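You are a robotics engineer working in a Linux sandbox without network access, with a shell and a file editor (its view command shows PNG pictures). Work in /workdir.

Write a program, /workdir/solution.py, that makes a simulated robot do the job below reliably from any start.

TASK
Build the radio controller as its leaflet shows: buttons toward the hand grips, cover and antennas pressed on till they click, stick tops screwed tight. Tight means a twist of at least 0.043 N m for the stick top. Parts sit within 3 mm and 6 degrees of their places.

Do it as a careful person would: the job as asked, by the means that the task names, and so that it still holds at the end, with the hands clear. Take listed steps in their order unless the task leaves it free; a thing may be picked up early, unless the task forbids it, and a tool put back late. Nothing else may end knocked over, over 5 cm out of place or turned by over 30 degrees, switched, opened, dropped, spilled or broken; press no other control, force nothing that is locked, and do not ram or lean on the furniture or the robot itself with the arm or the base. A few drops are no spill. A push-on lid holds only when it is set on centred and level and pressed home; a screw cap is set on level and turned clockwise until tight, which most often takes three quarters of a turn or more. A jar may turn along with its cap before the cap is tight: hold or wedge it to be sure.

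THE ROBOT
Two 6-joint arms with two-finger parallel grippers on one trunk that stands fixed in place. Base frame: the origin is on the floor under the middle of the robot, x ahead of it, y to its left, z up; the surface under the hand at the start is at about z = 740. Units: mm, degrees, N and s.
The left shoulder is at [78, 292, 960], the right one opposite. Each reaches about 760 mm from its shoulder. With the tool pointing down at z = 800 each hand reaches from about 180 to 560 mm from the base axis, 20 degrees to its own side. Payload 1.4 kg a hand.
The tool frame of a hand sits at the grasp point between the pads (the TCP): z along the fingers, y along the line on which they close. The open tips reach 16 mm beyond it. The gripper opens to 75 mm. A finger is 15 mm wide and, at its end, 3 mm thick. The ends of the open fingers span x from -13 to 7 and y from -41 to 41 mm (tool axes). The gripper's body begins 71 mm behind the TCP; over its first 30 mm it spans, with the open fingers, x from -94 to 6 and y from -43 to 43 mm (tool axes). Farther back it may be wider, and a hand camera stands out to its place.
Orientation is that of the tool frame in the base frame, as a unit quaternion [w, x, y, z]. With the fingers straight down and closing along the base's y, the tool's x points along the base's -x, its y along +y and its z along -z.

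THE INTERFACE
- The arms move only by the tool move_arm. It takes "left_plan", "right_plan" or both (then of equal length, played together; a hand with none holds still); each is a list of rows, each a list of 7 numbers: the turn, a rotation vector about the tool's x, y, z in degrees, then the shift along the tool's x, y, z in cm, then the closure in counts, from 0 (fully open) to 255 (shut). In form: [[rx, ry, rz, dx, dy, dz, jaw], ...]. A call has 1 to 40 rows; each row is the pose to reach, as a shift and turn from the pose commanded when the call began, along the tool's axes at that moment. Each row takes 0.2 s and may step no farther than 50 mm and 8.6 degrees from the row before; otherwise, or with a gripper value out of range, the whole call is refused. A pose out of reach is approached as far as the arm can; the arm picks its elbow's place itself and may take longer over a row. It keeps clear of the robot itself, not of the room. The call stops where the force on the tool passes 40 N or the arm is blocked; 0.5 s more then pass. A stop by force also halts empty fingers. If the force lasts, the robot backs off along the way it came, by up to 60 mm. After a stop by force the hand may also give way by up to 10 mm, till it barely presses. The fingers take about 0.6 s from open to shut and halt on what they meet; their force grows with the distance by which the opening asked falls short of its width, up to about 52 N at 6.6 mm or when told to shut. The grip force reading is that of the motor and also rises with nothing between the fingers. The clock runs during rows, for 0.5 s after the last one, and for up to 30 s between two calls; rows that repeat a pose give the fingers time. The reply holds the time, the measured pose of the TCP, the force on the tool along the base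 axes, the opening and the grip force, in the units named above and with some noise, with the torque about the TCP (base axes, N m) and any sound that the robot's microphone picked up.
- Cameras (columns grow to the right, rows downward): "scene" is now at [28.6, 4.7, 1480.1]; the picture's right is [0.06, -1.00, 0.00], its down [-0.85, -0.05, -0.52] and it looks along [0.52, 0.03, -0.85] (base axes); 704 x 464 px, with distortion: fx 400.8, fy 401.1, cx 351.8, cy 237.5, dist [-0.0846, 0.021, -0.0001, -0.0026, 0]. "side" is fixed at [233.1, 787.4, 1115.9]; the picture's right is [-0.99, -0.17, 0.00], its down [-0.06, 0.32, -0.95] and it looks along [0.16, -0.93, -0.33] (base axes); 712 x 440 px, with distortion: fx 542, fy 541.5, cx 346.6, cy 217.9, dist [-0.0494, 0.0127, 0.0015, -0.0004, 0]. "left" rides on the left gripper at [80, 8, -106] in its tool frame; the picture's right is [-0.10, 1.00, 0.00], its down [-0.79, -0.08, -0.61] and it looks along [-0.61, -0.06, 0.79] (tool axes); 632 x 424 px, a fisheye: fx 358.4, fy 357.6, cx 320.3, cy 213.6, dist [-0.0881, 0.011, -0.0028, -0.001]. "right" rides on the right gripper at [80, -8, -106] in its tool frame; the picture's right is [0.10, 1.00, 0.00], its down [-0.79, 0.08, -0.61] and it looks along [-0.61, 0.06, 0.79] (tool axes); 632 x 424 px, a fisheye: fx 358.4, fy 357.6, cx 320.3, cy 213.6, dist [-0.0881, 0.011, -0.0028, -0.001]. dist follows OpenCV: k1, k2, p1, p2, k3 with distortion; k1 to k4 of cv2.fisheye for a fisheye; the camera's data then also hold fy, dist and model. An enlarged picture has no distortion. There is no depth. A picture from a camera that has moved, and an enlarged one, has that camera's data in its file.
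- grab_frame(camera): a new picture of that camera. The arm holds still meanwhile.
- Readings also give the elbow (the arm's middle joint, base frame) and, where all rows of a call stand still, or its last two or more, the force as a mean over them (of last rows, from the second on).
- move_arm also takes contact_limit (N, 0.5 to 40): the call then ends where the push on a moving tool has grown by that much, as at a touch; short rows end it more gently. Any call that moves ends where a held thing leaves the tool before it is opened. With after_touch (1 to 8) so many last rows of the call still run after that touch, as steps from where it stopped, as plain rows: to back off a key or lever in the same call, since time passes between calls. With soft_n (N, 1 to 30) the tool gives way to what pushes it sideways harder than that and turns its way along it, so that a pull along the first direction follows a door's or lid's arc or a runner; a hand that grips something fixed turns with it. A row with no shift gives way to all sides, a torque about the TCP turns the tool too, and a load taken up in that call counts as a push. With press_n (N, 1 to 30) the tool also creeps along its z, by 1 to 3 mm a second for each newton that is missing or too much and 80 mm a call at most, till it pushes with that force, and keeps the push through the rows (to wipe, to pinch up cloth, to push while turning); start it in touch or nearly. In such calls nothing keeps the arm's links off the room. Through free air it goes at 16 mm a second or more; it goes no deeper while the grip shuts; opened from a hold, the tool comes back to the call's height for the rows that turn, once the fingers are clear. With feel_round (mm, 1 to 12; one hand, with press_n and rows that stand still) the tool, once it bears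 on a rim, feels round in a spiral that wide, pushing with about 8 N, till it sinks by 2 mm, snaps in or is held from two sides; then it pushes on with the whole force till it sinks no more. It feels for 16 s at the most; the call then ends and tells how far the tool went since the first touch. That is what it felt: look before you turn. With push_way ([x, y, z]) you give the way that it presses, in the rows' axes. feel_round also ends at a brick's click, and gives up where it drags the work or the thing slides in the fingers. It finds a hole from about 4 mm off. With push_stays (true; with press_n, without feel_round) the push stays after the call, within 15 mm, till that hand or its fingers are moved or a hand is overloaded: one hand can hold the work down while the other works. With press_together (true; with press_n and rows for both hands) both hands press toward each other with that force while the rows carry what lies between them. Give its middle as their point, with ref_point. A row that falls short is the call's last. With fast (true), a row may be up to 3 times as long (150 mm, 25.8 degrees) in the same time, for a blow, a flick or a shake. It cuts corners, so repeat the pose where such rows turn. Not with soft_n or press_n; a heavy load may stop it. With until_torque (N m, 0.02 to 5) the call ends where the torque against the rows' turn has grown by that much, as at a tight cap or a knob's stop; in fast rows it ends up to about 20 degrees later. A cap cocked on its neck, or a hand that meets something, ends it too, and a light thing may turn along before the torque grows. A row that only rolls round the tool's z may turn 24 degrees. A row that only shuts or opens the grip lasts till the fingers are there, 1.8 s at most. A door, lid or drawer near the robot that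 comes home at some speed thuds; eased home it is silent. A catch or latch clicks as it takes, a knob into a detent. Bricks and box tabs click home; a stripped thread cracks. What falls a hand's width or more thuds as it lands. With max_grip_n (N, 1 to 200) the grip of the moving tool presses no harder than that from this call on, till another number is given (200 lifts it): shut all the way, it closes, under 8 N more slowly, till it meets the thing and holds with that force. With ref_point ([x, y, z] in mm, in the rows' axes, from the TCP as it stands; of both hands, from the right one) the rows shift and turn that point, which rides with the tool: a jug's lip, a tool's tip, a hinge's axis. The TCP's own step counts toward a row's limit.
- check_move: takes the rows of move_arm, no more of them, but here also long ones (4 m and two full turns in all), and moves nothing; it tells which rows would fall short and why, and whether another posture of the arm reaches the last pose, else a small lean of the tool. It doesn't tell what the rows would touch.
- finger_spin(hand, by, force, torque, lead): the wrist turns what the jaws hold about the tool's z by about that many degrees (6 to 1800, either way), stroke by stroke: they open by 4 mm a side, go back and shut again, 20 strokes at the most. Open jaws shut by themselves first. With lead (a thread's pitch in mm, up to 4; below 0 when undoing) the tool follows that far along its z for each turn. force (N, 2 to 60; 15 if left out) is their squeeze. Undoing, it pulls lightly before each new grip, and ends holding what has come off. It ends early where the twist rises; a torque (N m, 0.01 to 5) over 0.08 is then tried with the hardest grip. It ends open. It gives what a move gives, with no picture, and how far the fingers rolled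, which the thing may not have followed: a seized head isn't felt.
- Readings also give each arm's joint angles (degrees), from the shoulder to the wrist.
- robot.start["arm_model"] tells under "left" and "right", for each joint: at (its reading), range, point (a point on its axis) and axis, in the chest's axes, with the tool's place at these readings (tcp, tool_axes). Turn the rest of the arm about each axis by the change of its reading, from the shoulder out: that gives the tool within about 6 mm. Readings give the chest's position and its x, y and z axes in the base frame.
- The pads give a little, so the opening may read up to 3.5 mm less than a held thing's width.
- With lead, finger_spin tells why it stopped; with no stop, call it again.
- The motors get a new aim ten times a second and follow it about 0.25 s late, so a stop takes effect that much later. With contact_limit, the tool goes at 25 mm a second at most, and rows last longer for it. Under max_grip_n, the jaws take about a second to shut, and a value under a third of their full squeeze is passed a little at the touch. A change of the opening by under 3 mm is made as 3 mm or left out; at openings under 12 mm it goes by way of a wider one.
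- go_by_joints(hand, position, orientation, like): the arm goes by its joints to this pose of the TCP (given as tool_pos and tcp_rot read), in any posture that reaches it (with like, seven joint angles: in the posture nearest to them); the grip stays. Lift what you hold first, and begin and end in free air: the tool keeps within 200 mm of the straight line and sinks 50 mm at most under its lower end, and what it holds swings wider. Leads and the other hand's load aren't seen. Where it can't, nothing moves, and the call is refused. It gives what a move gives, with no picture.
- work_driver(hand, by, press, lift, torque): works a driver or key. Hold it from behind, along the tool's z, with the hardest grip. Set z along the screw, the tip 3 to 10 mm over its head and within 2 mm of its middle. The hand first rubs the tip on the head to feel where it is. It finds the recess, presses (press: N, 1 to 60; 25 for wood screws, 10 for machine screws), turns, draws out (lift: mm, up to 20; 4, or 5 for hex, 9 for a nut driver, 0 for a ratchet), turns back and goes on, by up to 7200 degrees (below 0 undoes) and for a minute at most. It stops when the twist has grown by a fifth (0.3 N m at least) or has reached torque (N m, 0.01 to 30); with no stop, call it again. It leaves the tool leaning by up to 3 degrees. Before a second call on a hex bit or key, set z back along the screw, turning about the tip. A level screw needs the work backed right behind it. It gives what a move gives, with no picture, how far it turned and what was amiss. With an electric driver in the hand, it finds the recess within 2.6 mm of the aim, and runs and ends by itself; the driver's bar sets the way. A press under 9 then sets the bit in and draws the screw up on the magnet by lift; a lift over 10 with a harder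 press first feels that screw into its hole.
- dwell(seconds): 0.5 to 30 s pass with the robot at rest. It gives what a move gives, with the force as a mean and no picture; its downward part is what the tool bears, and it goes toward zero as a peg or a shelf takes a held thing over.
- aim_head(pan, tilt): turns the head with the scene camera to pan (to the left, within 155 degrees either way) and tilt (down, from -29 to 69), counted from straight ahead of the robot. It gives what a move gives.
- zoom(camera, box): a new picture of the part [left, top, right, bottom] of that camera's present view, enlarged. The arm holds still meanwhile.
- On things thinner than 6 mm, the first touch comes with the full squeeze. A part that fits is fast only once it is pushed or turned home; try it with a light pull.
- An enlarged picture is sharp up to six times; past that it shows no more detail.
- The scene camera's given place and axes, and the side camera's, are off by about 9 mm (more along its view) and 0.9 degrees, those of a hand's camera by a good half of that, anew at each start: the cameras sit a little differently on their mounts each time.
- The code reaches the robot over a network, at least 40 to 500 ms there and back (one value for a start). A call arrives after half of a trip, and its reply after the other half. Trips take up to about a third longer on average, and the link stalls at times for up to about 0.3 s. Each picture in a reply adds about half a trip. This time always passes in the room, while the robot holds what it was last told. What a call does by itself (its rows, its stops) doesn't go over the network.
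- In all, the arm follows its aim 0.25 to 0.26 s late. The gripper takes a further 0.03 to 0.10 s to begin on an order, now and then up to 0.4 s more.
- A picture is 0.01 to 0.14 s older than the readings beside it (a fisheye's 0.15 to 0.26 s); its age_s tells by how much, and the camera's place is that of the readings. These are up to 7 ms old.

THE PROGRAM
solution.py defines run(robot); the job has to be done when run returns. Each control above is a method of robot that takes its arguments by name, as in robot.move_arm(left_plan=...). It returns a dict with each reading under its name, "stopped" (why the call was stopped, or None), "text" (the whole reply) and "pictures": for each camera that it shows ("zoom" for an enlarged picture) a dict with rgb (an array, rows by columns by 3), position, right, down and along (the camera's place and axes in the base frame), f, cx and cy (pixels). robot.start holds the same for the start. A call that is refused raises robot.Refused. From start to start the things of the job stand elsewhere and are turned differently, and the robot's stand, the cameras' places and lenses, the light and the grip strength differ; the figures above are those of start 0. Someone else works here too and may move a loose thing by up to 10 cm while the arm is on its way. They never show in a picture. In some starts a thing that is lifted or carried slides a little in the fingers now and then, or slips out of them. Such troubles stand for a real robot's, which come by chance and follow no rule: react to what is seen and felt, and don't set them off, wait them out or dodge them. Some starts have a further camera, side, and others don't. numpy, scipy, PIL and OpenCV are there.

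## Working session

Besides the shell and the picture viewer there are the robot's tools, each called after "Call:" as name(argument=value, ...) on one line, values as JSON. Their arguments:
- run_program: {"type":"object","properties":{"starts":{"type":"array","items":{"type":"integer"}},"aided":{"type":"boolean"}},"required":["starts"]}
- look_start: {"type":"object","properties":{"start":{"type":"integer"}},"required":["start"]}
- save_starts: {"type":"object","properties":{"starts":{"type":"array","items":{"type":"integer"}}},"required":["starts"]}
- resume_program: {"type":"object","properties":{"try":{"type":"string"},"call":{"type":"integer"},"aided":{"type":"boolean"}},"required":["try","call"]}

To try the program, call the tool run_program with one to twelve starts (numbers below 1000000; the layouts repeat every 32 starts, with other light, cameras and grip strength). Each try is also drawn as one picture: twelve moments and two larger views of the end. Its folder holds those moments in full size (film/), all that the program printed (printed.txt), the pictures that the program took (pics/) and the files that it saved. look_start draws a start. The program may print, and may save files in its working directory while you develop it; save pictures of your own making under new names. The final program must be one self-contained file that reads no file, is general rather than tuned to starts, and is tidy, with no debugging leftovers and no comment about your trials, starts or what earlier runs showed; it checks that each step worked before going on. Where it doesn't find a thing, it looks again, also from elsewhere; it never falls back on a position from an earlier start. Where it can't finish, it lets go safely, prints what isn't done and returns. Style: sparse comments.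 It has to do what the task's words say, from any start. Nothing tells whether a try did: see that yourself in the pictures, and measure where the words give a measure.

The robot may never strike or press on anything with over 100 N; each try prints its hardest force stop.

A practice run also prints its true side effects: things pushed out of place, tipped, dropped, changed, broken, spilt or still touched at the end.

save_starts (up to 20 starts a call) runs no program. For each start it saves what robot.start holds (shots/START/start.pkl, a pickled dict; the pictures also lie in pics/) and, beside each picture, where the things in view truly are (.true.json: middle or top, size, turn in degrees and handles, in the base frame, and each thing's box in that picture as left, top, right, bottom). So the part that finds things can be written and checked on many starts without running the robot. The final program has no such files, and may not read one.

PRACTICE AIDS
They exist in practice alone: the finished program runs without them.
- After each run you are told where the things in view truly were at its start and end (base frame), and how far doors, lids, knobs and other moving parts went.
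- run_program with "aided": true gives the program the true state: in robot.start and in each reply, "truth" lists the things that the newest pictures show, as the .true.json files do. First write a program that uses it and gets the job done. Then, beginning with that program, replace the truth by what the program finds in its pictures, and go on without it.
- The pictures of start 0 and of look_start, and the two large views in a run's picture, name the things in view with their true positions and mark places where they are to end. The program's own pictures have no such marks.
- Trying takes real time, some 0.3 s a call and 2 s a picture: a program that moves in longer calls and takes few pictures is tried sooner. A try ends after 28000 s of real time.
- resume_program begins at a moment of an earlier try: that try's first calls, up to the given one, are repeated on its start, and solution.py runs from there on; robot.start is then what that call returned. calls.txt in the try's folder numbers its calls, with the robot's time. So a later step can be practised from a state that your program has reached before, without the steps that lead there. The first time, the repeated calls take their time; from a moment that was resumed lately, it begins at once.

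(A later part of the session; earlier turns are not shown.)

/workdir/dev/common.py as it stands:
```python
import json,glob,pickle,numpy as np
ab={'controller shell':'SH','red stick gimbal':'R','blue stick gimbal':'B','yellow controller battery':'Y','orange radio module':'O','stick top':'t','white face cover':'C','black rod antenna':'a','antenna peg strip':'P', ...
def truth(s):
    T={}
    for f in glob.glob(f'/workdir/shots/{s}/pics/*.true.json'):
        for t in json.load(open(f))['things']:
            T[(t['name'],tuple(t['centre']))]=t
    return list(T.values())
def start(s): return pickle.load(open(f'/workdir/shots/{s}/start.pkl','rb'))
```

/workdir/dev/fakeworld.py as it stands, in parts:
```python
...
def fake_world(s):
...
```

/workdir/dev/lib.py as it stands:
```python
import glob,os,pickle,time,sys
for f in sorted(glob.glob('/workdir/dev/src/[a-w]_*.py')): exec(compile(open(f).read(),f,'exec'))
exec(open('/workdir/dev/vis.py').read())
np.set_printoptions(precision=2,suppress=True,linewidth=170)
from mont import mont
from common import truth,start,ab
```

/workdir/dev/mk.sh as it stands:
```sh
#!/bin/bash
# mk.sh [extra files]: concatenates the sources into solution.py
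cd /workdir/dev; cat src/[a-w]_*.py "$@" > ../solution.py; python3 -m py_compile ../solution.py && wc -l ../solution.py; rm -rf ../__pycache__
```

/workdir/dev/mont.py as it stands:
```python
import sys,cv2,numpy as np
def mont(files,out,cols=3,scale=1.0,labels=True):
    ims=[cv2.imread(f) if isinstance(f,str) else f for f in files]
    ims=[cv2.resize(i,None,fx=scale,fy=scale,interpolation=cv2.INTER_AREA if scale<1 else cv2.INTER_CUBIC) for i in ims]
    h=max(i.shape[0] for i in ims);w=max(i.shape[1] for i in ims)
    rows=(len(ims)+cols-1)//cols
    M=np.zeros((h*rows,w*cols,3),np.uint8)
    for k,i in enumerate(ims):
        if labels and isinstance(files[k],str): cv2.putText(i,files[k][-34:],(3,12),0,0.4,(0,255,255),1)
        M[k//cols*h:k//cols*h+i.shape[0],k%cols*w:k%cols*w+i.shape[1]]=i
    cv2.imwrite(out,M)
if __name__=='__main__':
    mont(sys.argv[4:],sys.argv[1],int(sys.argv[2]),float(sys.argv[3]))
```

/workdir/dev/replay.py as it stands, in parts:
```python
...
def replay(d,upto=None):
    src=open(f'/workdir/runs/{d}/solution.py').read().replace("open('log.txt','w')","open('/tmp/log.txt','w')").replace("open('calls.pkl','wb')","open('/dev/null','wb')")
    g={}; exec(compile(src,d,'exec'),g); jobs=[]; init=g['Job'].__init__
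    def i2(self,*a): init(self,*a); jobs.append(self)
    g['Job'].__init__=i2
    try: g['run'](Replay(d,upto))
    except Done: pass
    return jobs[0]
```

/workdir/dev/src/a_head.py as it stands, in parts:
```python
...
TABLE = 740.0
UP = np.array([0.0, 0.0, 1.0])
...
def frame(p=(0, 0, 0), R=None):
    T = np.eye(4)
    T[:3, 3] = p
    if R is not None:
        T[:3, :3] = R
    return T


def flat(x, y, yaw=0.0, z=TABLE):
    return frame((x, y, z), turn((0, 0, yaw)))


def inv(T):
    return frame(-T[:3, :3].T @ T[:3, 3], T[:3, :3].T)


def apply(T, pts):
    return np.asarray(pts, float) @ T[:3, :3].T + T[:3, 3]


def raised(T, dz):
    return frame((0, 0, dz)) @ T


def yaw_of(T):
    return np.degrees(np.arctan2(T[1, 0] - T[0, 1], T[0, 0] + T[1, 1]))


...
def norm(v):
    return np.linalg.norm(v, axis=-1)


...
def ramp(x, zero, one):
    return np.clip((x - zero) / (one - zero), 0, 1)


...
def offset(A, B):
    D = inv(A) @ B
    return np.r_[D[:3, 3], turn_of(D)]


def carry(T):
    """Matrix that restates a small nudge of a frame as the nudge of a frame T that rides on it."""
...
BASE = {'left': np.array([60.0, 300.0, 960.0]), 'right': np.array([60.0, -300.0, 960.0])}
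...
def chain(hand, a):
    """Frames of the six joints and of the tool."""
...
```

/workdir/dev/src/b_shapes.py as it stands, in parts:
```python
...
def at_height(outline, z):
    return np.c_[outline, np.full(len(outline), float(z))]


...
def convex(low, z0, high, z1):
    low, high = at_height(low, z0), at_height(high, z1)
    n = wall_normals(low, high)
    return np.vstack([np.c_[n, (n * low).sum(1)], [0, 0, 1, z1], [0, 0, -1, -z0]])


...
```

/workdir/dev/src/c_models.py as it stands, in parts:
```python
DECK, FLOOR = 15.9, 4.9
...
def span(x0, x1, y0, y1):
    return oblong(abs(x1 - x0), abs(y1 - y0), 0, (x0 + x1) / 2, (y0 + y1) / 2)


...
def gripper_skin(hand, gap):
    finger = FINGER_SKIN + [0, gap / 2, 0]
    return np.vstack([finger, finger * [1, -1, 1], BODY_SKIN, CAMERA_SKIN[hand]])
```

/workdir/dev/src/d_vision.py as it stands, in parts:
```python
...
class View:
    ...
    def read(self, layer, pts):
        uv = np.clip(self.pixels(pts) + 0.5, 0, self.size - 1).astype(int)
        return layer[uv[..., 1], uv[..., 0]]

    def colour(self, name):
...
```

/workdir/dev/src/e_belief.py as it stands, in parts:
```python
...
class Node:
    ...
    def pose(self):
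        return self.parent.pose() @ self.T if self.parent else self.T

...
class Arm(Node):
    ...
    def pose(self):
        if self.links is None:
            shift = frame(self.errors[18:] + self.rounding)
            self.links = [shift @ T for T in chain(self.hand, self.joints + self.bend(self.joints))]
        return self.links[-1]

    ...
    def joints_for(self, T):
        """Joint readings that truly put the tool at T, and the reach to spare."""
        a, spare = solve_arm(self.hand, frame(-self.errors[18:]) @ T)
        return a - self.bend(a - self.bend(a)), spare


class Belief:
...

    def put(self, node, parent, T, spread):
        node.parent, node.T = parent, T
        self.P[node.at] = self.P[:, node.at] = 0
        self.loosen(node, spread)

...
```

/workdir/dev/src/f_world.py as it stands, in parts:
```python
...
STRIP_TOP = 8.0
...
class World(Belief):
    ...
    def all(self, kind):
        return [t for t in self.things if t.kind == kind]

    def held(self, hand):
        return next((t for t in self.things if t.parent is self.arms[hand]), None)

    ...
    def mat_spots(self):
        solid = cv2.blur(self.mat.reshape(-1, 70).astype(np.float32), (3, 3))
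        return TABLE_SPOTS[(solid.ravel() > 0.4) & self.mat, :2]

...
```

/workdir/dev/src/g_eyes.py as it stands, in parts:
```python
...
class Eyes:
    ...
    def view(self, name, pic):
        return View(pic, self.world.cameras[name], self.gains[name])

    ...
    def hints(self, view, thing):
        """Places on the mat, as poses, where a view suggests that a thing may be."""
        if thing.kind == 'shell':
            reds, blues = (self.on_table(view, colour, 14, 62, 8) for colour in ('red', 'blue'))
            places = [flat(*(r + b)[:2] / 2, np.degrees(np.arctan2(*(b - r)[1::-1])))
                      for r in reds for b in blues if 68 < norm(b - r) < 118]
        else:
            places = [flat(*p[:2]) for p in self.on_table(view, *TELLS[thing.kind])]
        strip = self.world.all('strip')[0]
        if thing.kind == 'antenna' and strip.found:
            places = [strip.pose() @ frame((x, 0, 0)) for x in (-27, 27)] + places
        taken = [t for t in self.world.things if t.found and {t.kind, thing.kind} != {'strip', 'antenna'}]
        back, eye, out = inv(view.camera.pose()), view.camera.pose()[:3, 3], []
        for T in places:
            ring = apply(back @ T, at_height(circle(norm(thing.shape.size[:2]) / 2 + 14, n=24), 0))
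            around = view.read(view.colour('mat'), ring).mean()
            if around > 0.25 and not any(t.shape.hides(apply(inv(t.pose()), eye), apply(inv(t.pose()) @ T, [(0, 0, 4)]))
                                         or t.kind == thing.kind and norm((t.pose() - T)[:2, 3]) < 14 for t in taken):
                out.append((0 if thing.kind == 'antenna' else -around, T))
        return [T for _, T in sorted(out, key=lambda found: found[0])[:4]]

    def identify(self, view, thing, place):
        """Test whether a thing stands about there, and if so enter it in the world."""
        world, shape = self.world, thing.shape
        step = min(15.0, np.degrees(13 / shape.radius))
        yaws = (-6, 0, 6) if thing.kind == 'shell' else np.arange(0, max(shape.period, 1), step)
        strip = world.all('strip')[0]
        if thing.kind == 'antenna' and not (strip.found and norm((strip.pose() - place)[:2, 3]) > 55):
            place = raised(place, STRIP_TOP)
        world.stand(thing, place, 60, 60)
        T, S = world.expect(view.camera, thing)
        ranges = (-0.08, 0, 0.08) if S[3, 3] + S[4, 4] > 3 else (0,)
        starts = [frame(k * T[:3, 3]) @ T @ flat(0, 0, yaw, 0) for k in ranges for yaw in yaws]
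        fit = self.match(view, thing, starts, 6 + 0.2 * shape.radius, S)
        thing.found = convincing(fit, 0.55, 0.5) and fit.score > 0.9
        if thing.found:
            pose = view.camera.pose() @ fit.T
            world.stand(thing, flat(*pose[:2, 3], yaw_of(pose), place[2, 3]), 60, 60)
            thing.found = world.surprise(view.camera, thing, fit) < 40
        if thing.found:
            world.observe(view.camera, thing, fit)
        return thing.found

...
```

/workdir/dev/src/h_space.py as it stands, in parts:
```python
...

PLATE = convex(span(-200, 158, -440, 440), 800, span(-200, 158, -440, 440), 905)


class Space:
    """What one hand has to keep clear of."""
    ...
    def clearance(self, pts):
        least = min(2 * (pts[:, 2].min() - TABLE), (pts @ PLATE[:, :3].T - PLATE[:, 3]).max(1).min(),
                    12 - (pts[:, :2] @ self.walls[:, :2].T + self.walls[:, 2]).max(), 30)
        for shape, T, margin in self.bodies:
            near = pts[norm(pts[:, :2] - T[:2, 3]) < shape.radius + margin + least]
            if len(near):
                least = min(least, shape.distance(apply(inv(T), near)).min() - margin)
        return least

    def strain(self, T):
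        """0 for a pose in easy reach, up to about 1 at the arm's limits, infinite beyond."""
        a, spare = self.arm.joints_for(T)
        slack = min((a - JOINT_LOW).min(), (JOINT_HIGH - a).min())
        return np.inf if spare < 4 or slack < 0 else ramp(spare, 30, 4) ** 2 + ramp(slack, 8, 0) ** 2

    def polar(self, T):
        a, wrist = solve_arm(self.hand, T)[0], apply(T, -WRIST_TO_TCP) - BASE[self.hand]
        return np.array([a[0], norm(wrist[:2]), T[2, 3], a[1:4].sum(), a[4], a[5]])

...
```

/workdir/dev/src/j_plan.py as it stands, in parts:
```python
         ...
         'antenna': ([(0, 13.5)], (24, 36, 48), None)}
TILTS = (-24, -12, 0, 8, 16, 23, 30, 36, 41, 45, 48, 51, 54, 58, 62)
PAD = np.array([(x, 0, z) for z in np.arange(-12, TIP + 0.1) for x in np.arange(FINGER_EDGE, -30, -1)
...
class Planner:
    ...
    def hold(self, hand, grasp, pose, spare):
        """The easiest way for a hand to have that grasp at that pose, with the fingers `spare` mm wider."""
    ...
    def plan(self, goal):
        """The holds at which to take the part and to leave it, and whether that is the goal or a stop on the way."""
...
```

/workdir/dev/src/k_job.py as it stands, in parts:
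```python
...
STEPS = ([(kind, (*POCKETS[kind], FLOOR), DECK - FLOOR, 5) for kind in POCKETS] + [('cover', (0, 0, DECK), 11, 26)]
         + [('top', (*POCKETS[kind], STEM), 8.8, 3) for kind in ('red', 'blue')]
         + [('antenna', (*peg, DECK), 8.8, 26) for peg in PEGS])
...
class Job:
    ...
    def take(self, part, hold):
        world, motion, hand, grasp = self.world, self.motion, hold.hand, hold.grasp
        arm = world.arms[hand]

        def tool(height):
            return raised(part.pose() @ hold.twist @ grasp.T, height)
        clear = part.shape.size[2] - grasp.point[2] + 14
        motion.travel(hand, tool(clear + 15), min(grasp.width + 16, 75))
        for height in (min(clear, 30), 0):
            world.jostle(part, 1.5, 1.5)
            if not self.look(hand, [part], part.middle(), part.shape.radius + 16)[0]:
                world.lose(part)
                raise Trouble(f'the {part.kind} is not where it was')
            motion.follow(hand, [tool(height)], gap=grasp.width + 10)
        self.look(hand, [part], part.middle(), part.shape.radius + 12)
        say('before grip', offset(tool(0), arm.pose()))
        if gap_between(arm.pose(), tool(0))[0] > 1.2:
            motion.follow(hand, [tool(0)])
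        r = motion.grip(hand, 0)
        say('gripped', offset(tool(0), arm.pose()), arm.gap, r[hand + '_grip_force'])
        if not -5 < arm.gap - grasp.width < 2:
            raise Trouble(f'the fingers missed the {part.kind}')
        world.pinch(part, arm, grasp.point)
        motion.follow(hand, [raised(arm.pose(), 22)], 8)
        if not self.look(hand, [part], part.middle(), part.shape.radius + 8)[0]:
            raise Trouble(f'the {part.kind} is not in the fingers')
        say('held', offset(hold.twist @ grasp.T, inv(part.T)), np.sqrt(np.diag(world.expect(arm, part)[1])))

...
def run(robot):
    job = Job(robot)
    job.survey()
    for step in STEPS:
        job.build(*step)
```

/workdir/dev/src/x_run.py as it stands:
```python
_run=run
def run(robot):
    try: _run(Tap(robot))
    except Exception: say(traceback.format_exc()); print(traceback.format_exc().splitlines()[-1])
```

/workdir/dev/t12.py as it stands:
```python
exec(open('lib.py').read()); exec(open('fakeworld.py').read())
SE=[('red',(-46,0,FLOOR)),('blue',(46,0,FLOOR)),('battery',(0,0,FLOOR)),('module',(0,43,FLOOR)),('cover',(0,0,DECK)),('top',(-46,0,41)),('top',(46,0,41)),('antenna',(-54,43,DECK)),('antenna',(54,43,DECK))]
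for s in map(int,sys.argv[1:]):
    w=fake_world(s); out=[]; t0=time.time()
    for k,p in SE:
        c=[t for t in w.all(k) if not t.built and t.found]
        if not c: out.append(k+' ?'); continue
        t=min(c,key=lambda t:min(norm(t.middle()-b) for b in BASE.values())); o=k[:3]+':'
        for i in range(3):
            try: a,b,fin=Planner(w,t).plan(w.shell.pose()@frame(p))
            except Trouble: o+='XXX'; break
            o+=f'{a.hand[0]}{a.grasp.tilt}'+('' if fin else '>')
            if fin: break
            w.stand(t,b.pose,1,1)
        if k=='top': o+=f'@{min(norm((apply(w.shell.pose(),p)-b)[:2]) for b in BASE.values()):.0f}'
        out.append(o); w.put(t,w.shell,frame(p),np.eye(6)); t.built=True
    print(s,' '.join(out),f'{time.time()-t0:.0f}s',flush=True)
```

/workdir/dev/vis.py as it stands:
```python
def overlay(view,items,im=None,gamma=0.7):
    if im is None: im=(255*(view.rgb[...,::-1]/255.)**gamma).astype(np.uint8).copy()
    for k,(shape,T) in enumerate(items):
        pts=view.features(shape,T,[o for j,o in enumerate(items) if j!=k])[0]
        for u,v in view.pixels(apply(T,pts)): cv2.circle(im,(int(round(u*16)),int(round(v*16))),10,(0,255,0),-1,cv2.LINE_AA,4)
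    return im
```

View /workdir/runs/011_start31/film.png

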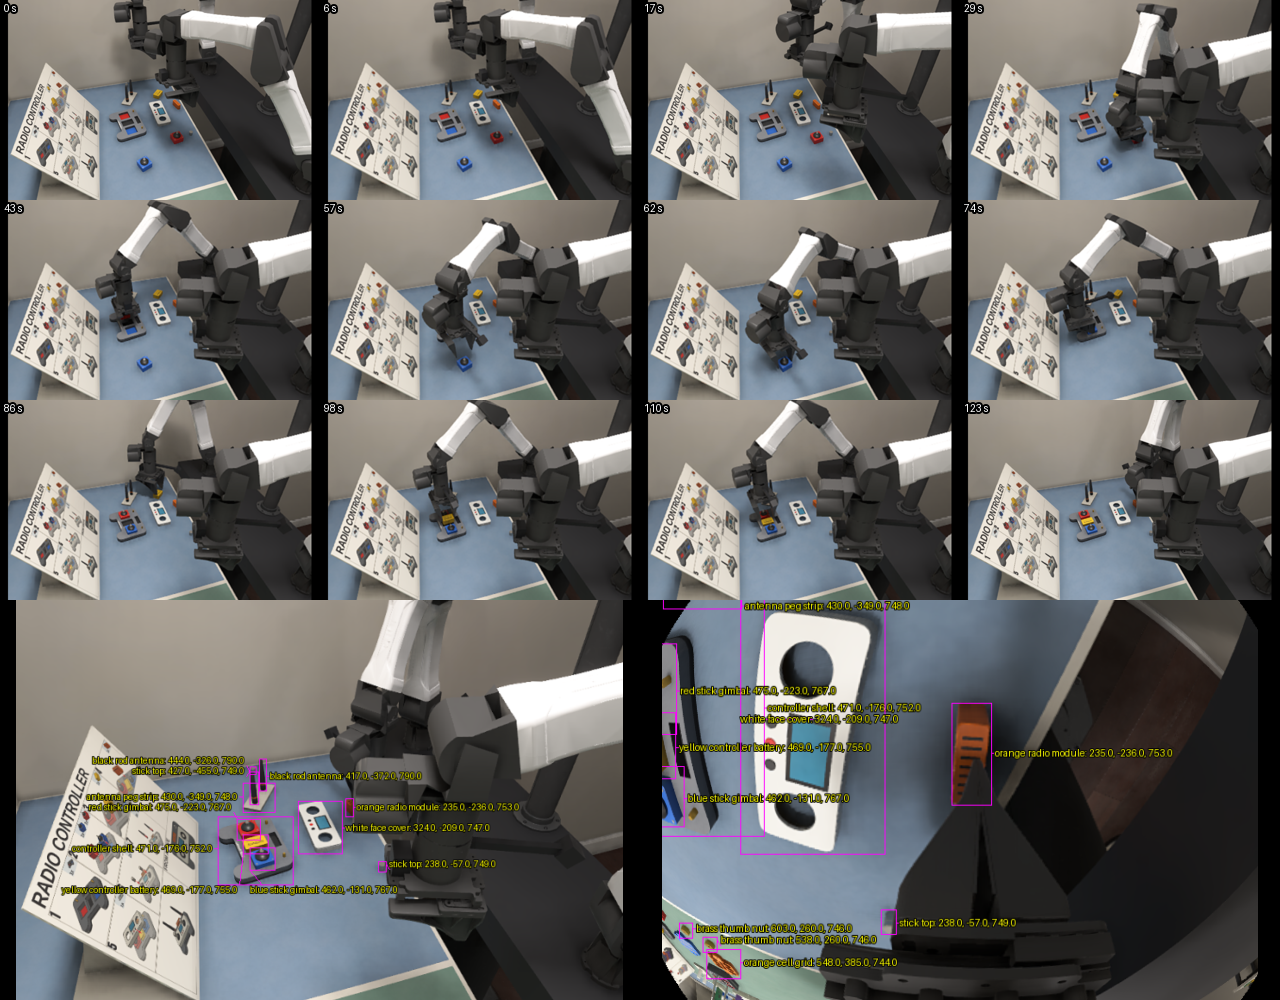

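```bash
cd /workdir/dev; cat > t15.py <<'EOF'
exec(open('lib.py').read()); exec(open('fakeworld.py').read())
for s in range(32):
    w=fake_world(s); T=w.shell.pose()
    P=np.array([t.pose()[:2,3] for t in w.things[:-1] if t.found])
    print(s,'table',w.table[:2,3].round(),round(yaw_of(w.table)),'shell',T[:2,3].round(),round(yaw_of(T)),'x',P[:,0].min().round(),P[:,0].max().round(),'y',P[:,1].min().round(),P[:,1].max().round(),'leaf',w.things[-1].pose()[:2,3].round(),round(yaw_of(w.things[-1].pose())))
EOF
python3 t15.py
```

```text
0 table [232. 458.] -45 shell [410. 100.] -43 x 280.0 657.0 y -120.0 183.0 leaf [524. 250.] -52
1 table [488. 260.] -90 shell [ 338. -127.] -87 x 207.0 434.0 y -385.0 60.0 leaf [ 489. -124.] -91
2 table [161. 529.] -45 shell [385. 138.] -70 x 183.0 593.0 y -112.0 226.0 leaf [517. 268.] -35
3 table [196. 494.] -45 shell [309.  99.] 83 x 243.0 561.0 y -184.0 298.0 leaf [575. 180.] -44
4 table [196. 494.] -45 shell [379. 143.] 99 x 220.0 617.0 y -98.0 348.0 leaf [504. 265.] -47
5 table [267. 423.] -45 shell [453.  54.] -71 x 296.0 689.0 y -201.0 251.0 leaf [631.  65.] -48
6 table [267. 494.] -45 shell [462. 122.] 63 x 304.0 638.0 y -156.0 313.0 leaf [538. 281.] -53
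7 table [267. 423.] -45 shell [486.  39.] 28 x 292.0 732.0 y -230.0 156.0 leaf [628. 131.] -35
8 table [488.  60.] -90 shell [ 430. -385.] 81 x 221.0 499.0 y -649.0 -50.0 leaf [0. 0.] 0
9 table [232. 600.] -45 shell [421. 228.] -145 x 227.0 671.0 y -11.0 323.0 leaf [507. 379.] -42
10 table [232. 458.] -45 shell [446.  70.] -39 x 271.0 668.0 y -170.0 215.0 leaf [568. 224.] -32
11 table [232. 529.] -45 shell [429. 157.] -43 x 258.0 648.0 y -61.0 334.0 leaf [541. 309.] -35
12 table [302. 458.] -45 shell [492.  49.] -24 x 318.0 703.0 y -212.0 340.0 leaf [623. 178.] -37
13 table [488. 110.] -90 shell [ 367. -300.] -91 x 208.0 372.0 y -612.0 -65.0 leaf [ 502. -409.] -84
14 table [267. 423.] -45 shell [493.  25.] -47 x 290.0 663.0 y -149.0 138.0 leaf [514. 210.] -60
15 table [197. 494.] -45 shell [393. 102.] -38 x 293.0 636.0 y -144.0 323.0 leaf [539. 248.] -45
16 table [161. 529.] -45 shell [400. 138.] -156 x 232.0 535.0 y -164.0 476.0 leaf [498. 245.] -49
17 table [232. 529.] -45 shell [429. 162.] 120 x 209.0 574.0 y -139.0 335.0 leaf [530. 328.] -55
18 table [232. 458.] -45 shell [476.  88.] 170 x 246.0 661.0 y -236.0 344.0 leaf [621. 158.] -36
19 table [232. 529.] -45 shell [427. 180.] 15 x 230.0 682.0 y -178.0 339.0 leaf [611. 227.] -48
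20 table [232. 458.] -45 shell [432.  62.] 131 x 229.0 721.0 y -209.0 173.0 leaf [521. 223.] -51
21 table [197. 494.] -45 shell [400. 149.] -54 x 199.0 595.0 y -161.0 335.0 leaf [561. 214.] -57
22 table [250. 460.] -45 shell [402. 156.] -41 x 239.0 635.0 y -86.0 221.0 leaf [563. 183.] -38
23 table [538. 210.] -90 shell [ 428. -208.] -74 x 257.0 428.0 y -501.0 6.0 leaf [ 599. -224.] -104
24 table [267. 494.] -45 shell [465. 109.] -45 x 289.0 673.0 y -130.0 301.0 leaf [620. 233.] -50
25 table [197. 494.] -45 shell [400. 117.] 179 x 260.0 602.0 y -186.0 318.0 leaf [576. 172.] -41
26 table [232. 529.] -45 shell [436. 170.] -44 x 225.0 675.0 y -155.0 276.0 leaf [519. 281.] -49
27 table [303. 387.] -45 shell [523.  20.] -92 x 304.0 744.0 y -241.0 223.0 leaf [559. 174.] -48
28 table [488. 260.] -90 shell [ 351. -142.] -94 x 182.0 467.0 y -448.0 82.0 leaf [ 546. -112.] -78
29 table [267. 423.] -45 shell [489.  38.] -22 x 354.0 695.0 y -264.0 272.0 leaf [597. 148.] -44
30 table [267. 423.] -45 shell [442.  36.] -45 x 304.0 691.0 y -252.0 246.0 leaf [625. 166.] -38
31 table [538. 260.] -90 shell [ 468. -177.] 98 x 235.0 468.0 y -455.0 36.0 leaf [593. -82.] -94
```

```bash
cd /workdir/dev
python3 - <<'EOF'
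s=open('src/h_space.py').read()
s=s.replace("""PLATE = convex(span(-200, 158, -440, 440), 800, span(-200, 158, -440, 440), 905)
""","""# Points of the gripper, each with the distance that the controller keeps between it and the robot's base plate.
GUARD = np.array([(x, y, z, 36) for x in (-89, -42, 5) for y in (-62, -31, 0, 31, 62) for z in (-69, -55)]
                 + [(-6, s * (36 - z / 4.6), z, 48) for s in (-1, 1) for z in (13, -9, -31, -53)] + [(90, 0, -120, 54)])
""")
s=s.replace("""        least = min(2 * (pts[:, 2].min() - TABLE), (pts @ PLATE[:, :3].T - PLATE[:, 3]).max(1).min(),
                    12 - (pts[:, :2] @ self.walls[:, :2].T + self.walls[:, 2]).max(), 30)
""","""        least = min(2 * (pts[:, 2].min() - TABLE), 12 - (pts[:, :2] @ self.walls[:, :2].T + self.walls[:, 2]).max(), 30)
""")
s=s.replace("""        return np.inf if spare < 4 or slack < 0 else ramp(spare, 30, 4) ** 2 + ramp(slack, 8, 0) ** 2
""","""        if spare < 4 or slack < 0:
            return np.inf
        room = 30
        if T[0, 3] < 345:
            pts = apply(chain(self.hand, a)[-1], GUARD[:, :3])
            plate = np.hypot(np.maximum(pts[:, 0] - 130, 0), np.maximum(np.abs(pts[:, 2] - 826) - 24, 0))
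            room = min((plate - GUARD[:, 3]).min(), norm((pts[-1] - BASE[self.hand])[:2]) - 86)
        return np.inf if room < 2 else ramp(spare, 30, 4) ** 2 + ramp(slack, 8, 0) ** 2 + ramp(room, 12, 2) ** 2
""")
open('src/h_space.py','w').write(s)
s=open('src/j_plan.py').read()
s=s.replace("TILTS = (-24, -12,","TILTS = (-35, -30, -24, -12,")
open('src/j_plan.py','w').write(s)
EOF
cat > t13.py <<'EOF'
exec(open('lib.py').read()); exec(open('replay.py').read())
j=replay('011_start0'); w=j.world; a=w.arms['left']
sp=Space(w,'left'); part=w.held('left'); sp.bodies=[b for b in sp.bodies if b[0] is not part.shape]
skin=np.vstack([gripper_skin('left',a.gap),apply(part.T,part.shape.edges[:,:3])])
for k in range(4):
    G=raised(w.shell.pose()@flat(-46,0,90*k,FLOOR),33)@inv(part.T); print(k,sp.polar(G),sp.strain(G),a.joints_for(G))
    if sp.strain(G)<9:
        print([ (round(sp.clearance(apply(raised(G,dz),skin)-18*UP)),round(sp.strain(raised(G,dz)),1)) for dz in range(0,150,15)])
print(sp.polar(a.pose()),[ (round(sp.clearance(apply(raised(a.pose(),dz),skin)-18*UP)),round(sp.strain(raised(a.pose(),dz)),1)) for dz in range(0,150,15)])
EOF
python3 t13.py; python3 t12.py 2 21 28 31
```

```text
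Trouble: the left arm has no clear way
0 [-25.98 317.65 805.44  -0.09   0.03 162.63] inf (array([-25.76,  20.64,  32.53, -55.28,  -2.05, 163.57]), np.float64(215.62482722818714))
1 [-34.69 349.73 805.44   0.05   0.09 -98.66] 0.0 (array([-34.72,  26.38,  23.75, -52.12,  -1.99, -97.53]), np.float64(184.46003263754153))
[(4, np.float64(0.0)), (19, np.float64(0.0)), (26, np.float64(0.0)), (30, np.float64(0.0)), (30, np.float64(0.0)), (30, np.float64(0.0)), (30, np.float64(0.0)), (30, np.float64(0.0)), (30, np.float64(0.0)), (30, np.float64(0.0))]
2 [-29.55 399.44 805.44   0.09  -0.04 -13.79] 0.0 (array([-29.42,  35.39,   8.95, -46.29,  -2.12, -12.81]), np.float64(136.33640918065117))
[(4, np.float64(0.0)), (19, np.float64(0.0)), (26, np.float64(0.0)), (30, np.float64(0.0)), (30, np.float64(0.0)), (30, np.float64(0.0)), (30, np.float64(0.0)), (30, np.float64(0.0)), (30, np.float64(0.0)), (30, np.float64(0.0))]
3 [-21.65 371.68 805.44  -0.02  -0.09  68.3 ] 0.0 (array([-21.31,  30.26,  17.52, -49.84,  -2.17,  69.09]), np.float64(163.4805520177274))
[(4, np.float64(0.0)), (19, np.float64(0.0)), (26, np.float64(0.0)), (30, np.float64(0.0)), (30, np.float64(0.0)), (30, np.float64(0.0)), (30, np.float64(0.0)), (30, np.float64(0.0)), (30, np.float64(0.0)), (30, np.float64(0.0))]
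[ -26.36  520.56  787.31    0.4    -0.02 -101.24] [(3, np.float64(0.1)), (26, np.float64(0.2)), (26, np.float64(0.3)), (30, np.float64(0.5)), (30, np.float64(0.7)), (30, np.float64(1.2)), (30, inf), (30, inf), (30, inf), (30, inf)]
2 red:XXX blu:l-24 bat:l-12 mod:l30 cov:l0 top:l0@331 top:r-12@398 ant:l0 ant:l23 5s
21 red:l-24 blu:l-12 bat:l23 mod:l23 cov:r0>l0 top:r30@333 top:r30@413 ant:l0 ant:l-12 5s
28 red:l8 blu:r0 bat:XXX mod:r0 cov:XXX top:r-24@358 top:r0@309 ant:r0 ant:r0 5s
31 red:r0 blu:r0 bat:r0 mod:r-12 cov:r0 top:r0@422 top:r0@435 ant:r0 ant:r0 4s
```

```bash
cd /workdir/dev; sed -i 's/    return jobs\[0\]/    jobs[0].g=g; return jobs[0]/' replay.py; cat > t13.py <<'EOF'
exec(open('lib.py').read()); exec(open('replay.py').read())
j=replay('011_start0',54); w=j.world; a=w.arms['left']
part=w.all('red')[0]
take,leave,fin=j.g['Planner'](w,part).plan(w.shell.pose()@frame((-46,0,FLOOR)))
print(yaw_of(take.twist),yaw_of(leave.twist))
EOF
python3 t13.py
```

```text
180.0 0.0
```

```bash
cd /workdir/dev; python3 - <<'EOF'
s=open('src/e_belief.py').read()
s=s.replace("""    def put(self, node""","""    def relabel(self, node, D):
        \"\"\"Swap a symmetric thing's frame for another that fits it as well.\"\"\"
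        A = np.eye(len(self.P))
        A[node.at, node.at] = carry(D)
        node.T, self.P = node.T @ D, A @ self.P @ A.T

    def put(self, node""")
open('src/e_belief.py','w').write(s)
s=open('src/k_job.py').read()
s=s.replace("""        arm = world.arms[hand]

        def tool(height):
            return raised(part.pose() @ hold.twist @ grasp.T, height)""","""        arm = world.arms[hand]
        world.relabel(part, hold.twist)

        def tool(height):
            return raised(part.pose() @ grasp.T, height)""").replace("offset(hold.twist @ grasp.T, inv(part.T))","offset(grasp.T, inv(part.T))")
s=s.replace("    for step in STEPS:","    for step in STEPS[:6]:")
open('src/k_job.py','w').write(s)
s=open('src/g_eyes.py').read()
s=s.replace("""            around = view.read(view.colour('mat'), ring).mean()
""","""            around = 1 if T[2, 3] > TABLE + 4 else view.read(view.colour('mat'), ring).mean()
""").replace("frame((x, 0, 0)) for x in (-27, 27)]","frame((x, 0, STRIP_TOP)) for x in (-27, 27)]").replace("out.append((0 if thing.kind == 'antenna' else -around, T))","out.append((-around, T))")
s=s.replace("""            place = raised(place, STRIP_TOP)""","""            place = flat(*place[:2, 3], 0, TABLE + STRIP_TOP)""")
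open('src/g_eyes.py','w').write(s)
EOF
./mk.sh src/x_log.py src/x_run.py
```

```text
1550 ../solution.py
```

Call:
run_program(starts=[31,15], aided=true)

```text
start 31: the program ran to its end; ended at 205 s after 187 calls; force stops 0; side effects: none; picture: runs/013_start31/film.png
truly, at the start (base frame, mm): controller shell middle [471.0, -177.0, 752.0], turned 98.0 degrees; red stick gimbal middle [300.0, -49.0, 762.0], turned 8.0 degrees; blue stick gimbal middle [447.0, 36.0, 762.0], turned -70.0 degrees; yellow controller battery middle [295.0, -336.0, 750.0], turned -42.0 degrees; orange radio module middle [235.0, -236.0, 753.0], turned 105.0 degrees; stick top middle [238.0, -57.0, 749.0], turned 84.0 degrees; stick top middle [427.0, -455.0, 749.0], turned 142.0 degrees; white face cover middle [324.0, -209.0, 747.0], turned 91.0 degrees; black rod antenna middle [444.0, -326.0, 790.0], turned -121.0 degrees; black rod antenna middle [417.0, -372.0, 790.0], turned -121.0 degrees; antenna peg strip middle [430.0, -349.0, 748.0], turned -121.0 degrees; radio controller leaflet middle [688.0, -89.0, 873.0], turned -94.0 degrees; brass thumb nut middle [538.0, 260.0, 746.0], turned -90.0 degrees
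truly, at the end (base frame, mm): controller shell middle [471.0, -176.0, 752.0], turned 98.0 degrees; red stick gimbal middle [475.0, -223.0, 767.0], turned 98.0 degrees; blue stick gimbal middle [462.0, -132.0, 767.0], turned 98.0 degrees; yellow controller battery middle [469.0, -177.0, 755.0], turned 98.0 degrees; orange radio module middle [426.0, -183.0, 758.0], turned 98.0 degrees; stick top middle [475.0, -223.0, 794.0], turned -148.0 degrees; stick top middle [427.0, -455.0, 749.0], turned 142.0 degrees; white face cover middle [468.0, -177.0, 763.0], turned 98.0 degrees; black rod antenna middle [444.0, -326.0, 790.0], turned -121.0 degrees; black rod antenna middle [417.0, -372.0, 790.0], turned -121.0 degrees; antenna peg strip middle [430.0, -349.0, 748.0], turned -121.0 degrees; radio controller leaflet middle [688.0, -89.0, 873.0], turned -94.0 degrees; brass thumb nut middle [538.0, 260.0, 746.0], turned -90.0 degrees; orange cell grid middle [548.0, 385.0, 744.0], turned -90.0 degrees; brass thumb nut middle [603.0, 260.0, 746.0], turned -90.0 degrees

start 15: the program ran to its end; ended at 200 s after 210 calls; force stops 0; side effects: rc top1 is still touched; picture: runs/013_start15/film.png
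truly, at the start (base frame, mm): controller shell middle [391.0, 100.0, 752.0], turned -38.0 degrees; red stick gimbal middle [363.0, 323.0, 762.0], turned -4.0 degrees; blue stick gimbal middle [293.0, 224.0, 762.0], turned 145.0 degrees; yellow controller battery middle [443.0, -144.0, 750.0], turned -138.0 degrees; orange radio module middle [636.0, 69.0, 753.0], turned 17.0 degrees; stick top middle [538.0, 45.0, 749.0], turned 135.0 degrees; stick top middle [562.0, -130.0, 749.0], turned -116.0 degrees; white face cover middle [308.0, -24.0, 747.0], turned -49.0 degrees; black rod antenna middle [492.0, -28.0, 790.0], turned -68.0 degrees; black rod antenna middle [512.0, -78.0, 790.0], turned -68.0 degrees; antenna peg strip middle [502.0, -53.0, 748.0], turned -68.0 degrees; radio controller leaflet middle [606.0, 315.0, 873.0], turned -45.0 degrees; brass thumb nut middle [197.0, 494.0, 746.0], turned -45.0 degrees
truly, at the end (base frame, mm): controller shell middle [391.0, 100.0, 752.0], turned -38.0 degrees; red stick gimbal middle [356.0, 131.0, 767.0], turned 142.0 degrees; blue stick gimbal middle [428.0, 75.0, 767.0], turned 142.0 degrees; yellow controller battery middle [392.0, 103.0, 755.0], turned -38.0 degrees; orange radio module middle [419.0, 137.0, 758.0], turned 142.0 degrees; stick top middle [538.0, 45.0, 749.0], turned 135.0 degrees; stick top middle [341.0, 80.0, 814.0], turned -139.0 degrees; white face cover middle [392.0, 103.0, 763.0], turned -38.0 degrees; black rod antenna middle [492.0, -28.0, 790.0], turned -68.0 degrees; black rod antenna middle [512.0, -78.0, 790.0], turned -68.0 degrees; antenna peg strip middle [502.0, -53.0, 748.0], turned -68.0 degrees; radio controller leaflet middle [606.0, 315.0, 873.0], turned -45.0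 degrees; brass thumb nut middle [197.0, 494.0, 746.0], turned -45.0 degrees; brass thumb nut middle [243.0, 540.0, 746.0], turned -45.0 degrees; red dust cap middle [296.0, 593.0, 747.0], turned -45.0 degrees
Refused: row 1 steps farther than a row can; nothing moved
```

```bash
cd /workdir; sed -n '/PLAN cover/,$p' runs/013_start31/log.txt | cut -c1-170; echo; sed -n '/PLAN cover/,$p' runs/013_start15/log.txt | grep -v "track\|match\|File\|\^" | cut -c1-170
```

```text
[134] PLAN cover right 0 58 True 0.06333333333333334 1.0012225740228253
[136] track cover e0.93 c0.76 seen1.00 [ 323.35 -209.38  739.99] yaw 90.6 lean 0.0 0.1s
[138] track cover e0.94 c0.85 seen0.92 [ 323.58 -208.34  739.99] yaw 90.7 lean 0.0 0.1s
[140] track cover e0.95 c0.80 seen0.83 [ 323.5  -208.19  739.99] yaw 90.8 lean 0.0 0.1s
[140] before grip [-0.59  0.6   0.52 -0.04 -0.11  0.34]
[141] gripped [-0.49 -0.93  0.81  0.11 -0.18  0.31] 57.4 56.6
[143] track cover e0.94 c0.80 seen0.76 [ 322.6  -209.16  762.67] yaw 90.7 lean 0.1 0.1s
[143] held [-0.71 -0.01  1.03  0.   -0.19  0.27] [0.14 0.11 0.27 0.36 0.23 0.15]
[145] track shell e0.87 c1.00 seen0.27 [ 467.21 -176.99  739.97] yaw 97.8 lean 0.0 0.1s
[145] track cover e0.93 c0.80 seen0.76 [ 466.85 -179.44  802.1 ] yaw 97.6 lean 0.1 0.1s
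[147] match    shell n1 r4 e0.83 c1.00 seen0.24 0.1s
[147] match    shell n9 r18 e0.84 c1.00 seen0.25 0.1s
[147] track shell none [ 467.21 -176.99  739.97] yaw 97.8 lean 0.0 0.2s
[147] track cover e0.94 c0.80 seen0.76 [ 465.63 -176.5   775.72] yaw 97.6 lean 0.1 0.1s
[147] hover 9 [ 0.71  1.5  19.85 -0.08 -0.05 -0.27] [ 0.71  1.5  19.85 -0.08 -0.05 -0.27] [0.84 0.95 0.72 0.35 0.27 0.22]
[149] match    shell n1 r4 e0.82 c1.00 seen0.25 0.1s
[149] track shell none [ 467.21 -176.99  739.97] yaw 97.8 lean 0.0 0.2s
[149] track cover e0.95 c0.80 seen0.76 [ 466.3  -177.95  769.28] yaw 98.1 lean 0.3 0.1s
[149] hover 3 [-0.83  1.04 13.4   0.31  0.08  0.24] [-0.82  1.03 13.41  0.3   0.07  0.24] [0.95 1.08 0.8  0.34 0.27 0.25]
[150] again [ 1.02  1.1  12.13  0.01 -0.05 -0.16]
[151] again [-0.46 -0.37 13.13  0.1   0.06  0.04]
[152] in [ 1.25  0.45  4.54  0.21 -0.04  0.05] [ 0.  -0.2  0. ]
[153] down [-0.23 -0.39  0.57  0.01  0.04  0.06] [-0.4 -0.6  2.3]
[154] press 6 [ 0.2   1.02 -0.76  0.59  0.18  0.06] [-3.2 -0.6  6.1]
[155] press 12 [ 0.04  1.05 -2.07  0.59  0.18 -0.04] [ 0.8 -0.4 12.9]
[156] press 18 [ 0.1   1.67 -3.56  0.69  0.19  0.06] [ 1.4 -0.7 19.2]
[157] NOTE move_arm ['heard: snap']
[157] press 26 [-0.26  4.12 -7.36  1.28  0.23  0.06] [-1.3 -0.2 26.7]
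[158] match    shell n1 r6 e0.64 c1.00 seen0.15 0.1s
[158] match    shell n9 r19 e0.63 c1.00 seen0.15 0.2s
[158] track shell none [ 467.21 -176.99  739.97] yaw 97.8 lean 0.0 0.2s
[158] track cover e0.93 c0.57 seen0.49 [ 463.17 -177.82  748.51] yaw 97.9 lean 1.3 0.0s
[158] seen [-0.27  4.12 -7.36  1.28  0.23  0.06]
[162] track shell e0.76 c1.00 seen0.33 [ 467.29 -176.96  739.97] yaw 97.8 lean 0.0 0.1s
[162] track cover e0.93 c0.85 seen0.92 [ 467.25 -177.    755.96] yaw 97.8 lean 0.4 0.1s
[162] RESULT cover [-0.05  0.05  0.09  0.4   0.09 -0.06]
[162] PLAN top right -12 15 True 0.1471738710801554 0.22805527357754776
[164] track top e0.78 c1.00 seen1.00 [236.8  -55.99 740.01] yaw -60.0 lean 0.0 0.1s
[166] track top e0.78 c1.00 seen1.00 [236.35 -55.66 740.02] yaw -60.0 lean 0.0 0.1s
[168] track top e0.79 c1.00 seen1.00 [236.69 -56.07 740.02] yaw -60.0 lean 0.0 0.1s
[168] before grip [ 0.79 -0.38  0.5   0.15 -0.02 -0.04]
[169] gripped [ 1.02 -0.16  0.41 -0.05  0.07 -0.06] 13.4 57.0
[171] track top e0.74 c1.00 seen0.40 [236.86 -55.35 763.72] yaw -59.9 lean 0.0 0.1s
[171] held [ 0.74 -0.14  1.14 -0.02 -0.02 -0.06] [0.31 0.15 0.62 0.43 0.47 0.5 ]
[173] track shell e0.75 c1.00 seen0.35 [ 467.7  -179.14  739.97] yaw 97.7 lean 0.0 0.1s
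[173] track top e0.63 c0.84 seen0.41 [ 474.62 -220.95  813.08] yaw 67.6 lean 0.2 0.0s
[175] track shell e0.83 c1.00 seen0.30 [ 468.   -179.1   739.97] yaw 97.7 lean 0.0 0.1s
[175] track top e0.67 c0.99 seen0.40 [ 474.04 -224.02  798.94] yaw 67.5 lean 0.2 0.0s
[175] hover 9 [ 0.97 -0.09 17.78  0.    0.05 -0.1 ] [ 0.56  0.37 17.87  0.1   0.14 -0.19] [0.26 0.2  0.49 0.39 0.35 0.52]
[177] track shell e0.81 c1.00 seen0.30 [ 468.09 -179.12  739.96] yaw 97.7 lean 0.0 0.1s
[177] track top e0.72 c1.00 seen0.40 [ 473.11 -224.64  790.74] yaw 67.9 lean 0.1 0.0s
[177] hover 3 [-0.43  0.99  9.48  0.1   0.09  0.21] [-0.37  1.08  9.68  0.1   0.1   0.23] [0.22 0.17 0.44 0.35 0.31 0.52]
[178] again [ 1.35 -1.36 12.82 -0.16 -0.08 -0.07]
[179] again [0.04 0.77 8.07 0.01 0.05 0.13]
[180] in [-0.51  0.39  2.87 -0.09  0.02 -0.07] [-6.3 -2.2  1.3]
[181] down [ 1.29  0.03  3.16 -0.15 -0.03  0.22] [1.1 0.1 1. ]
[182] press 3 [ 1.5   0.67  2.78 -0.08 -0.09  0.31] [4.4 1.7 4.2]
[183] track shell e0.84 c1.00 seen0.29 [ 468.18 -178.63  739.96] yaw 97.8 lean 0.0 0.1s
[183] track top e0.70 c0.96 seen0.40 [ 474.35 -224.03  784.63] yaw 67.9 lean 0.2 0.0s
[183] seen [ 0.15  0.11  3.56 -0.21  0.05  0.19]
[187] track shell e0.78 c1.00 seen0.33 [ 468.   -178.71  739.96] yaw 97.8 lean 0.0 0.1s
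[187] track top e0.65 c0.95 seen0.99 [ 474.1  -224.3   784.54] yaw 68.1 lean 0.3 0.0s
[187] RESULT top [-0.05  0.11  3.48  0.25 -0.04  0.33]

[161] PLAN cover left 0 58 True 0.06333333333333334 0.967520669164344
[167] before grip [ 0.76  0.08  0.11 -0.1   0.03 -0.11]
[168] gripped [ 1.   -0.21  0.38  0.05 -0.01 -0.08] 57.2 58.2
[170] held [ 1.27 -0.01  1.51 -0.05  0.08 -0.01] [0.14 0.11 0.26 0.37 0.24 0.15]
[174] hover 9 [ 0.15  0.32 19.65 -0.09 -0.02 -0.07] [ 0.15  0.32 19.66 -0.1  -0.03 -0.07] [0.9  0.86 0.67 0.36 0.27 0.23]
[176] hover 3 [-0.48 -0.8  12.4  -0.03  0.28 -0.07] [-0.2   0.78 12.81  0.11  0.13  0.29] [0.08 0.16 0.25 0.32 0.21 0.1 ]
[177] again [-0.15  0.33 12.41  0.02 -0.07  0.08]
[178] in [-0.57 -0.83  3.56 -0.15 -0.    0.1 ] [-1.9  1.1 -0.5]
[179] down [-1.19  0.09  1.35  0.01  0.15  0.06] [-1.4 -0.3  1.4]
[180] press 6 [-1.16  0.61  0.82  0.1   0.08  0.14] [ 3.3 -1.4  7.6]
[181] press 12 [-1.37  0.2  -0.33  0.07  0.28  0.03] [ 0.6 -0.4 13.5]
[182] NOTE move_arm ['heard: snap']
[182] press 18 [-1.81 -0.72 -1.8   0.03  0.58  0.03] [-2.4  0.3 19.2]
[183] press 26 [-3.16 -0.8  -3.36 -0.01  0.98  0.02] [-1.4 -0.2 27.7]
[184] seen [-3.15 -0.8  -3.35  0.    0.9   0.03]
[188] RESULT cover [ 0.1   0.06  0.07  0.2  -0.07  0.04]
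[188] PLAN top right 16 15 True 0.24243266962497625 0.3044445526534004
[192] NOTE move_arm ['the right forearm leant on something, up to 10 N']
[194] NOTE move_arm ['the right forearm leant on something, up to 4 N']
[195] before grip [-4.88  3.67 -2.32  0.1  -0.63 -0.64]
[196] NOTE move_arm ['the right forearm leant on something, up to 5 N']
[197] NOTE move_arm ['the right forearm leant on something, up to 6 N']
[197] gripped [-2.72  3.42 -2.49  0.09  0.19 -0.64] 13.3 58.5
[198] NOTE move_arm ['the right forearm leant on something, up to 4 N']
[199] held [-3.21 -0.22 -2.8   0.62  0.09 -0.79] [0.48 0.11 0.47 0.41 0.55 0.5 ]
[200] NOTE move_arm ['right hand out of reach, approached as far as the arm can: row 17 (row 17: the arm would meet the other arm; short by 23.0 mm and 0.0 degrees)']
[202] NOTE move_arm ['right hand out of reach, approached as far as the arm can: row 1 (row 1: the arm would meet the other arm; short by 5.0 mm and 1.0 degrees)']
[203] hover 9 [-33.7  -41.61  24.96  -0.17   0.7    0.49] [-33.12 -41.38  24.81  -0.12   0.73   0.49] [0.35 0.16 0.41 0.37 0.35 0.53]
[204] NOTE move_arm ['right hand out of reach, approached as far as the arm can: row 1 (row 1: the arm would meet the other arm; short by 4.0 mm and 0.0 degrees)']
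[205] hover 3 [-33.11 -41.32  24.87  -0.11   0.73   0.49] [-33.09 -41.29  24.7    0.04   0.75   0.51] [0.31 0.13 0.38 0.33 0.3  0.53]
[206] NOTE move_arm ['right hand out of reach, approached as far as the arm can: row 1 (row 1: the arm would meet the other arm; short by 5.0 mm and 0.0 degrees)']
[206] again [-33.09 -41.24  24.77   0.06   0.75   0.51]
[207] NOTE move_arm ['right hand out of reach, approached as far as the arm can: row 1 (row 1: the arm would meet the other arm; short by 5.0 mm and 0.0 degrees)']
[207] again [-33.19 -41.14  24.83   0.07   0.75   0.51]
[208] NOTE move_arm ['right hand out of reach, approached as far as the arm can: row 2 (row 2: the arm would meet the other arm; short by 4.0 mm and 0.0 degrees)']
[208] in [-33.15 -40.53  25.41   0.21   0.74   0.51] [-0.2 -2.2 -0.6]
[209] stuck [-33.09 -41.19  24.64   0.15   0.78   0.52]
[209] REFUSED move_arm row 1 steps farther than a row can; nothing moved
[209] Traceback (most recent call last):
    try: _run(Tap(robot))
    job.build(*step)
    self.insert(part, leave, frame(seat), entry, force)
    motion.follow(hand, [tool(entry + height)], 8)
    reply = self.play(hand, aims[k:k + 40], gap, free)
    before, reply = arm.joints, self.robot.move_arm(**{hand + '_plan': rows}, **options)
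    try: r=getattr(s._r,name)(**k)
Refused: row 1 steps farther than a row can; nothing moved
```

```bash
cd /workdir/dev; ls ../runs/013_start15/film; sed -n 190,200p ../runs/013_start15/calls.txt | cut -c1-100; cat > t13.py <<'EOF'
exec(open('lib.py').read()); exec(open('replay.py').read()); exec(open('fakeworld.py').read())
for k in (192,194,198):
    j=replay('013_start15',k); w=j.world; a=w.arms['right']; a.pose()
    tab=fake_world(15).table
    print(a.joints,a.force,[apply(inv(tab),L[:3,3]).round() for L in a.links[2:]], apply(inv(tab)@a.pose(),gripper_skin('right',a.gap))[:,0].max())
print(apply(inv(tab),at_height(w.mat_spots(),740))[:,0].max(),apply(inv(tab),at_height(w.open_air,740))[:,0].max())
j=replay('013_start15',202); w=j.world
for a in w.arms.values(): print(a.joints,[L[:3,3].round() for L in chain(a.hand,a.joints)[2:]])
EOF
python3 t13.py
```

```text
00_0s.png
01_9s.png
02_21s.png
03_41s.png
04_58s.png
05_69s.png
06_89s.png
07_104s.png
08_133s.png
09_157s.png
10_175s.png
11_200s.png
190 183.7 s move_arm
191 183.7 s zoom
192 185.2 s move_arm
193 185.2 s zoom
194 186.7 s move_arm
195 186.8 s zoom
196 187.7 s move_arm
197 188.8 s move_arm
198 190.4 s move_arm
199 190.5 s zoom
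200 194.6 s move_arm
[ 18.   64.7 -40.6 -39.    9.1  24.4] [-3.  -0.4  0.4] [array([ 577., -426.,  335.]), array([ 688., -205.,  288.]), array([ 697., -188.,  216.]), array([ 697., -188.,  216.]), array([ 698., -182.,   45.])] 742.8339400253969
[ 17.9  66.1 -38.6 -42.    9.2  24.6] [-7.7 -0.4  2.6] [array([ 577., -424.,  329.]), array([ 688., -206.,  268.]), array([ 696., -189.,  197.]), array([ 696., -189.,  197.]), array([ 697., -183.,   25.])] 742.4057229054753
[ 18.   65.1 -40.9 -37.5   8.9  24.7] [-1.  -0.1 -1. ] [array([ 577., -427.,  332.]), array([ 688., -205.,  285.]), array([ 696., -190.,  213.]), array([ 696., -190.,  213.]), array([ 696., -188.,   41.])] 741.6166450557338
747.4118677141807 694.2747827243331
[-19.5   1.6  18.1 -18.2  -2.   -2.5] [array([  86.,  291., 1224.]), array([ 322.,  207., 1198.]), array([ 320.,  208., 1124.]), array([ 320.,  208., 1124.]), array([274., 220., 959.])]
[ 53.4  46.7 -18.  -41.2  -6.5 -30.9] [array([ 186., -130., 1141.]), array([ 332.,   66., 1076.]), array([ 341.,   79., 1004.]), array([ 341.,   79., 1004.]), array([338.,  81., 832.])]
```

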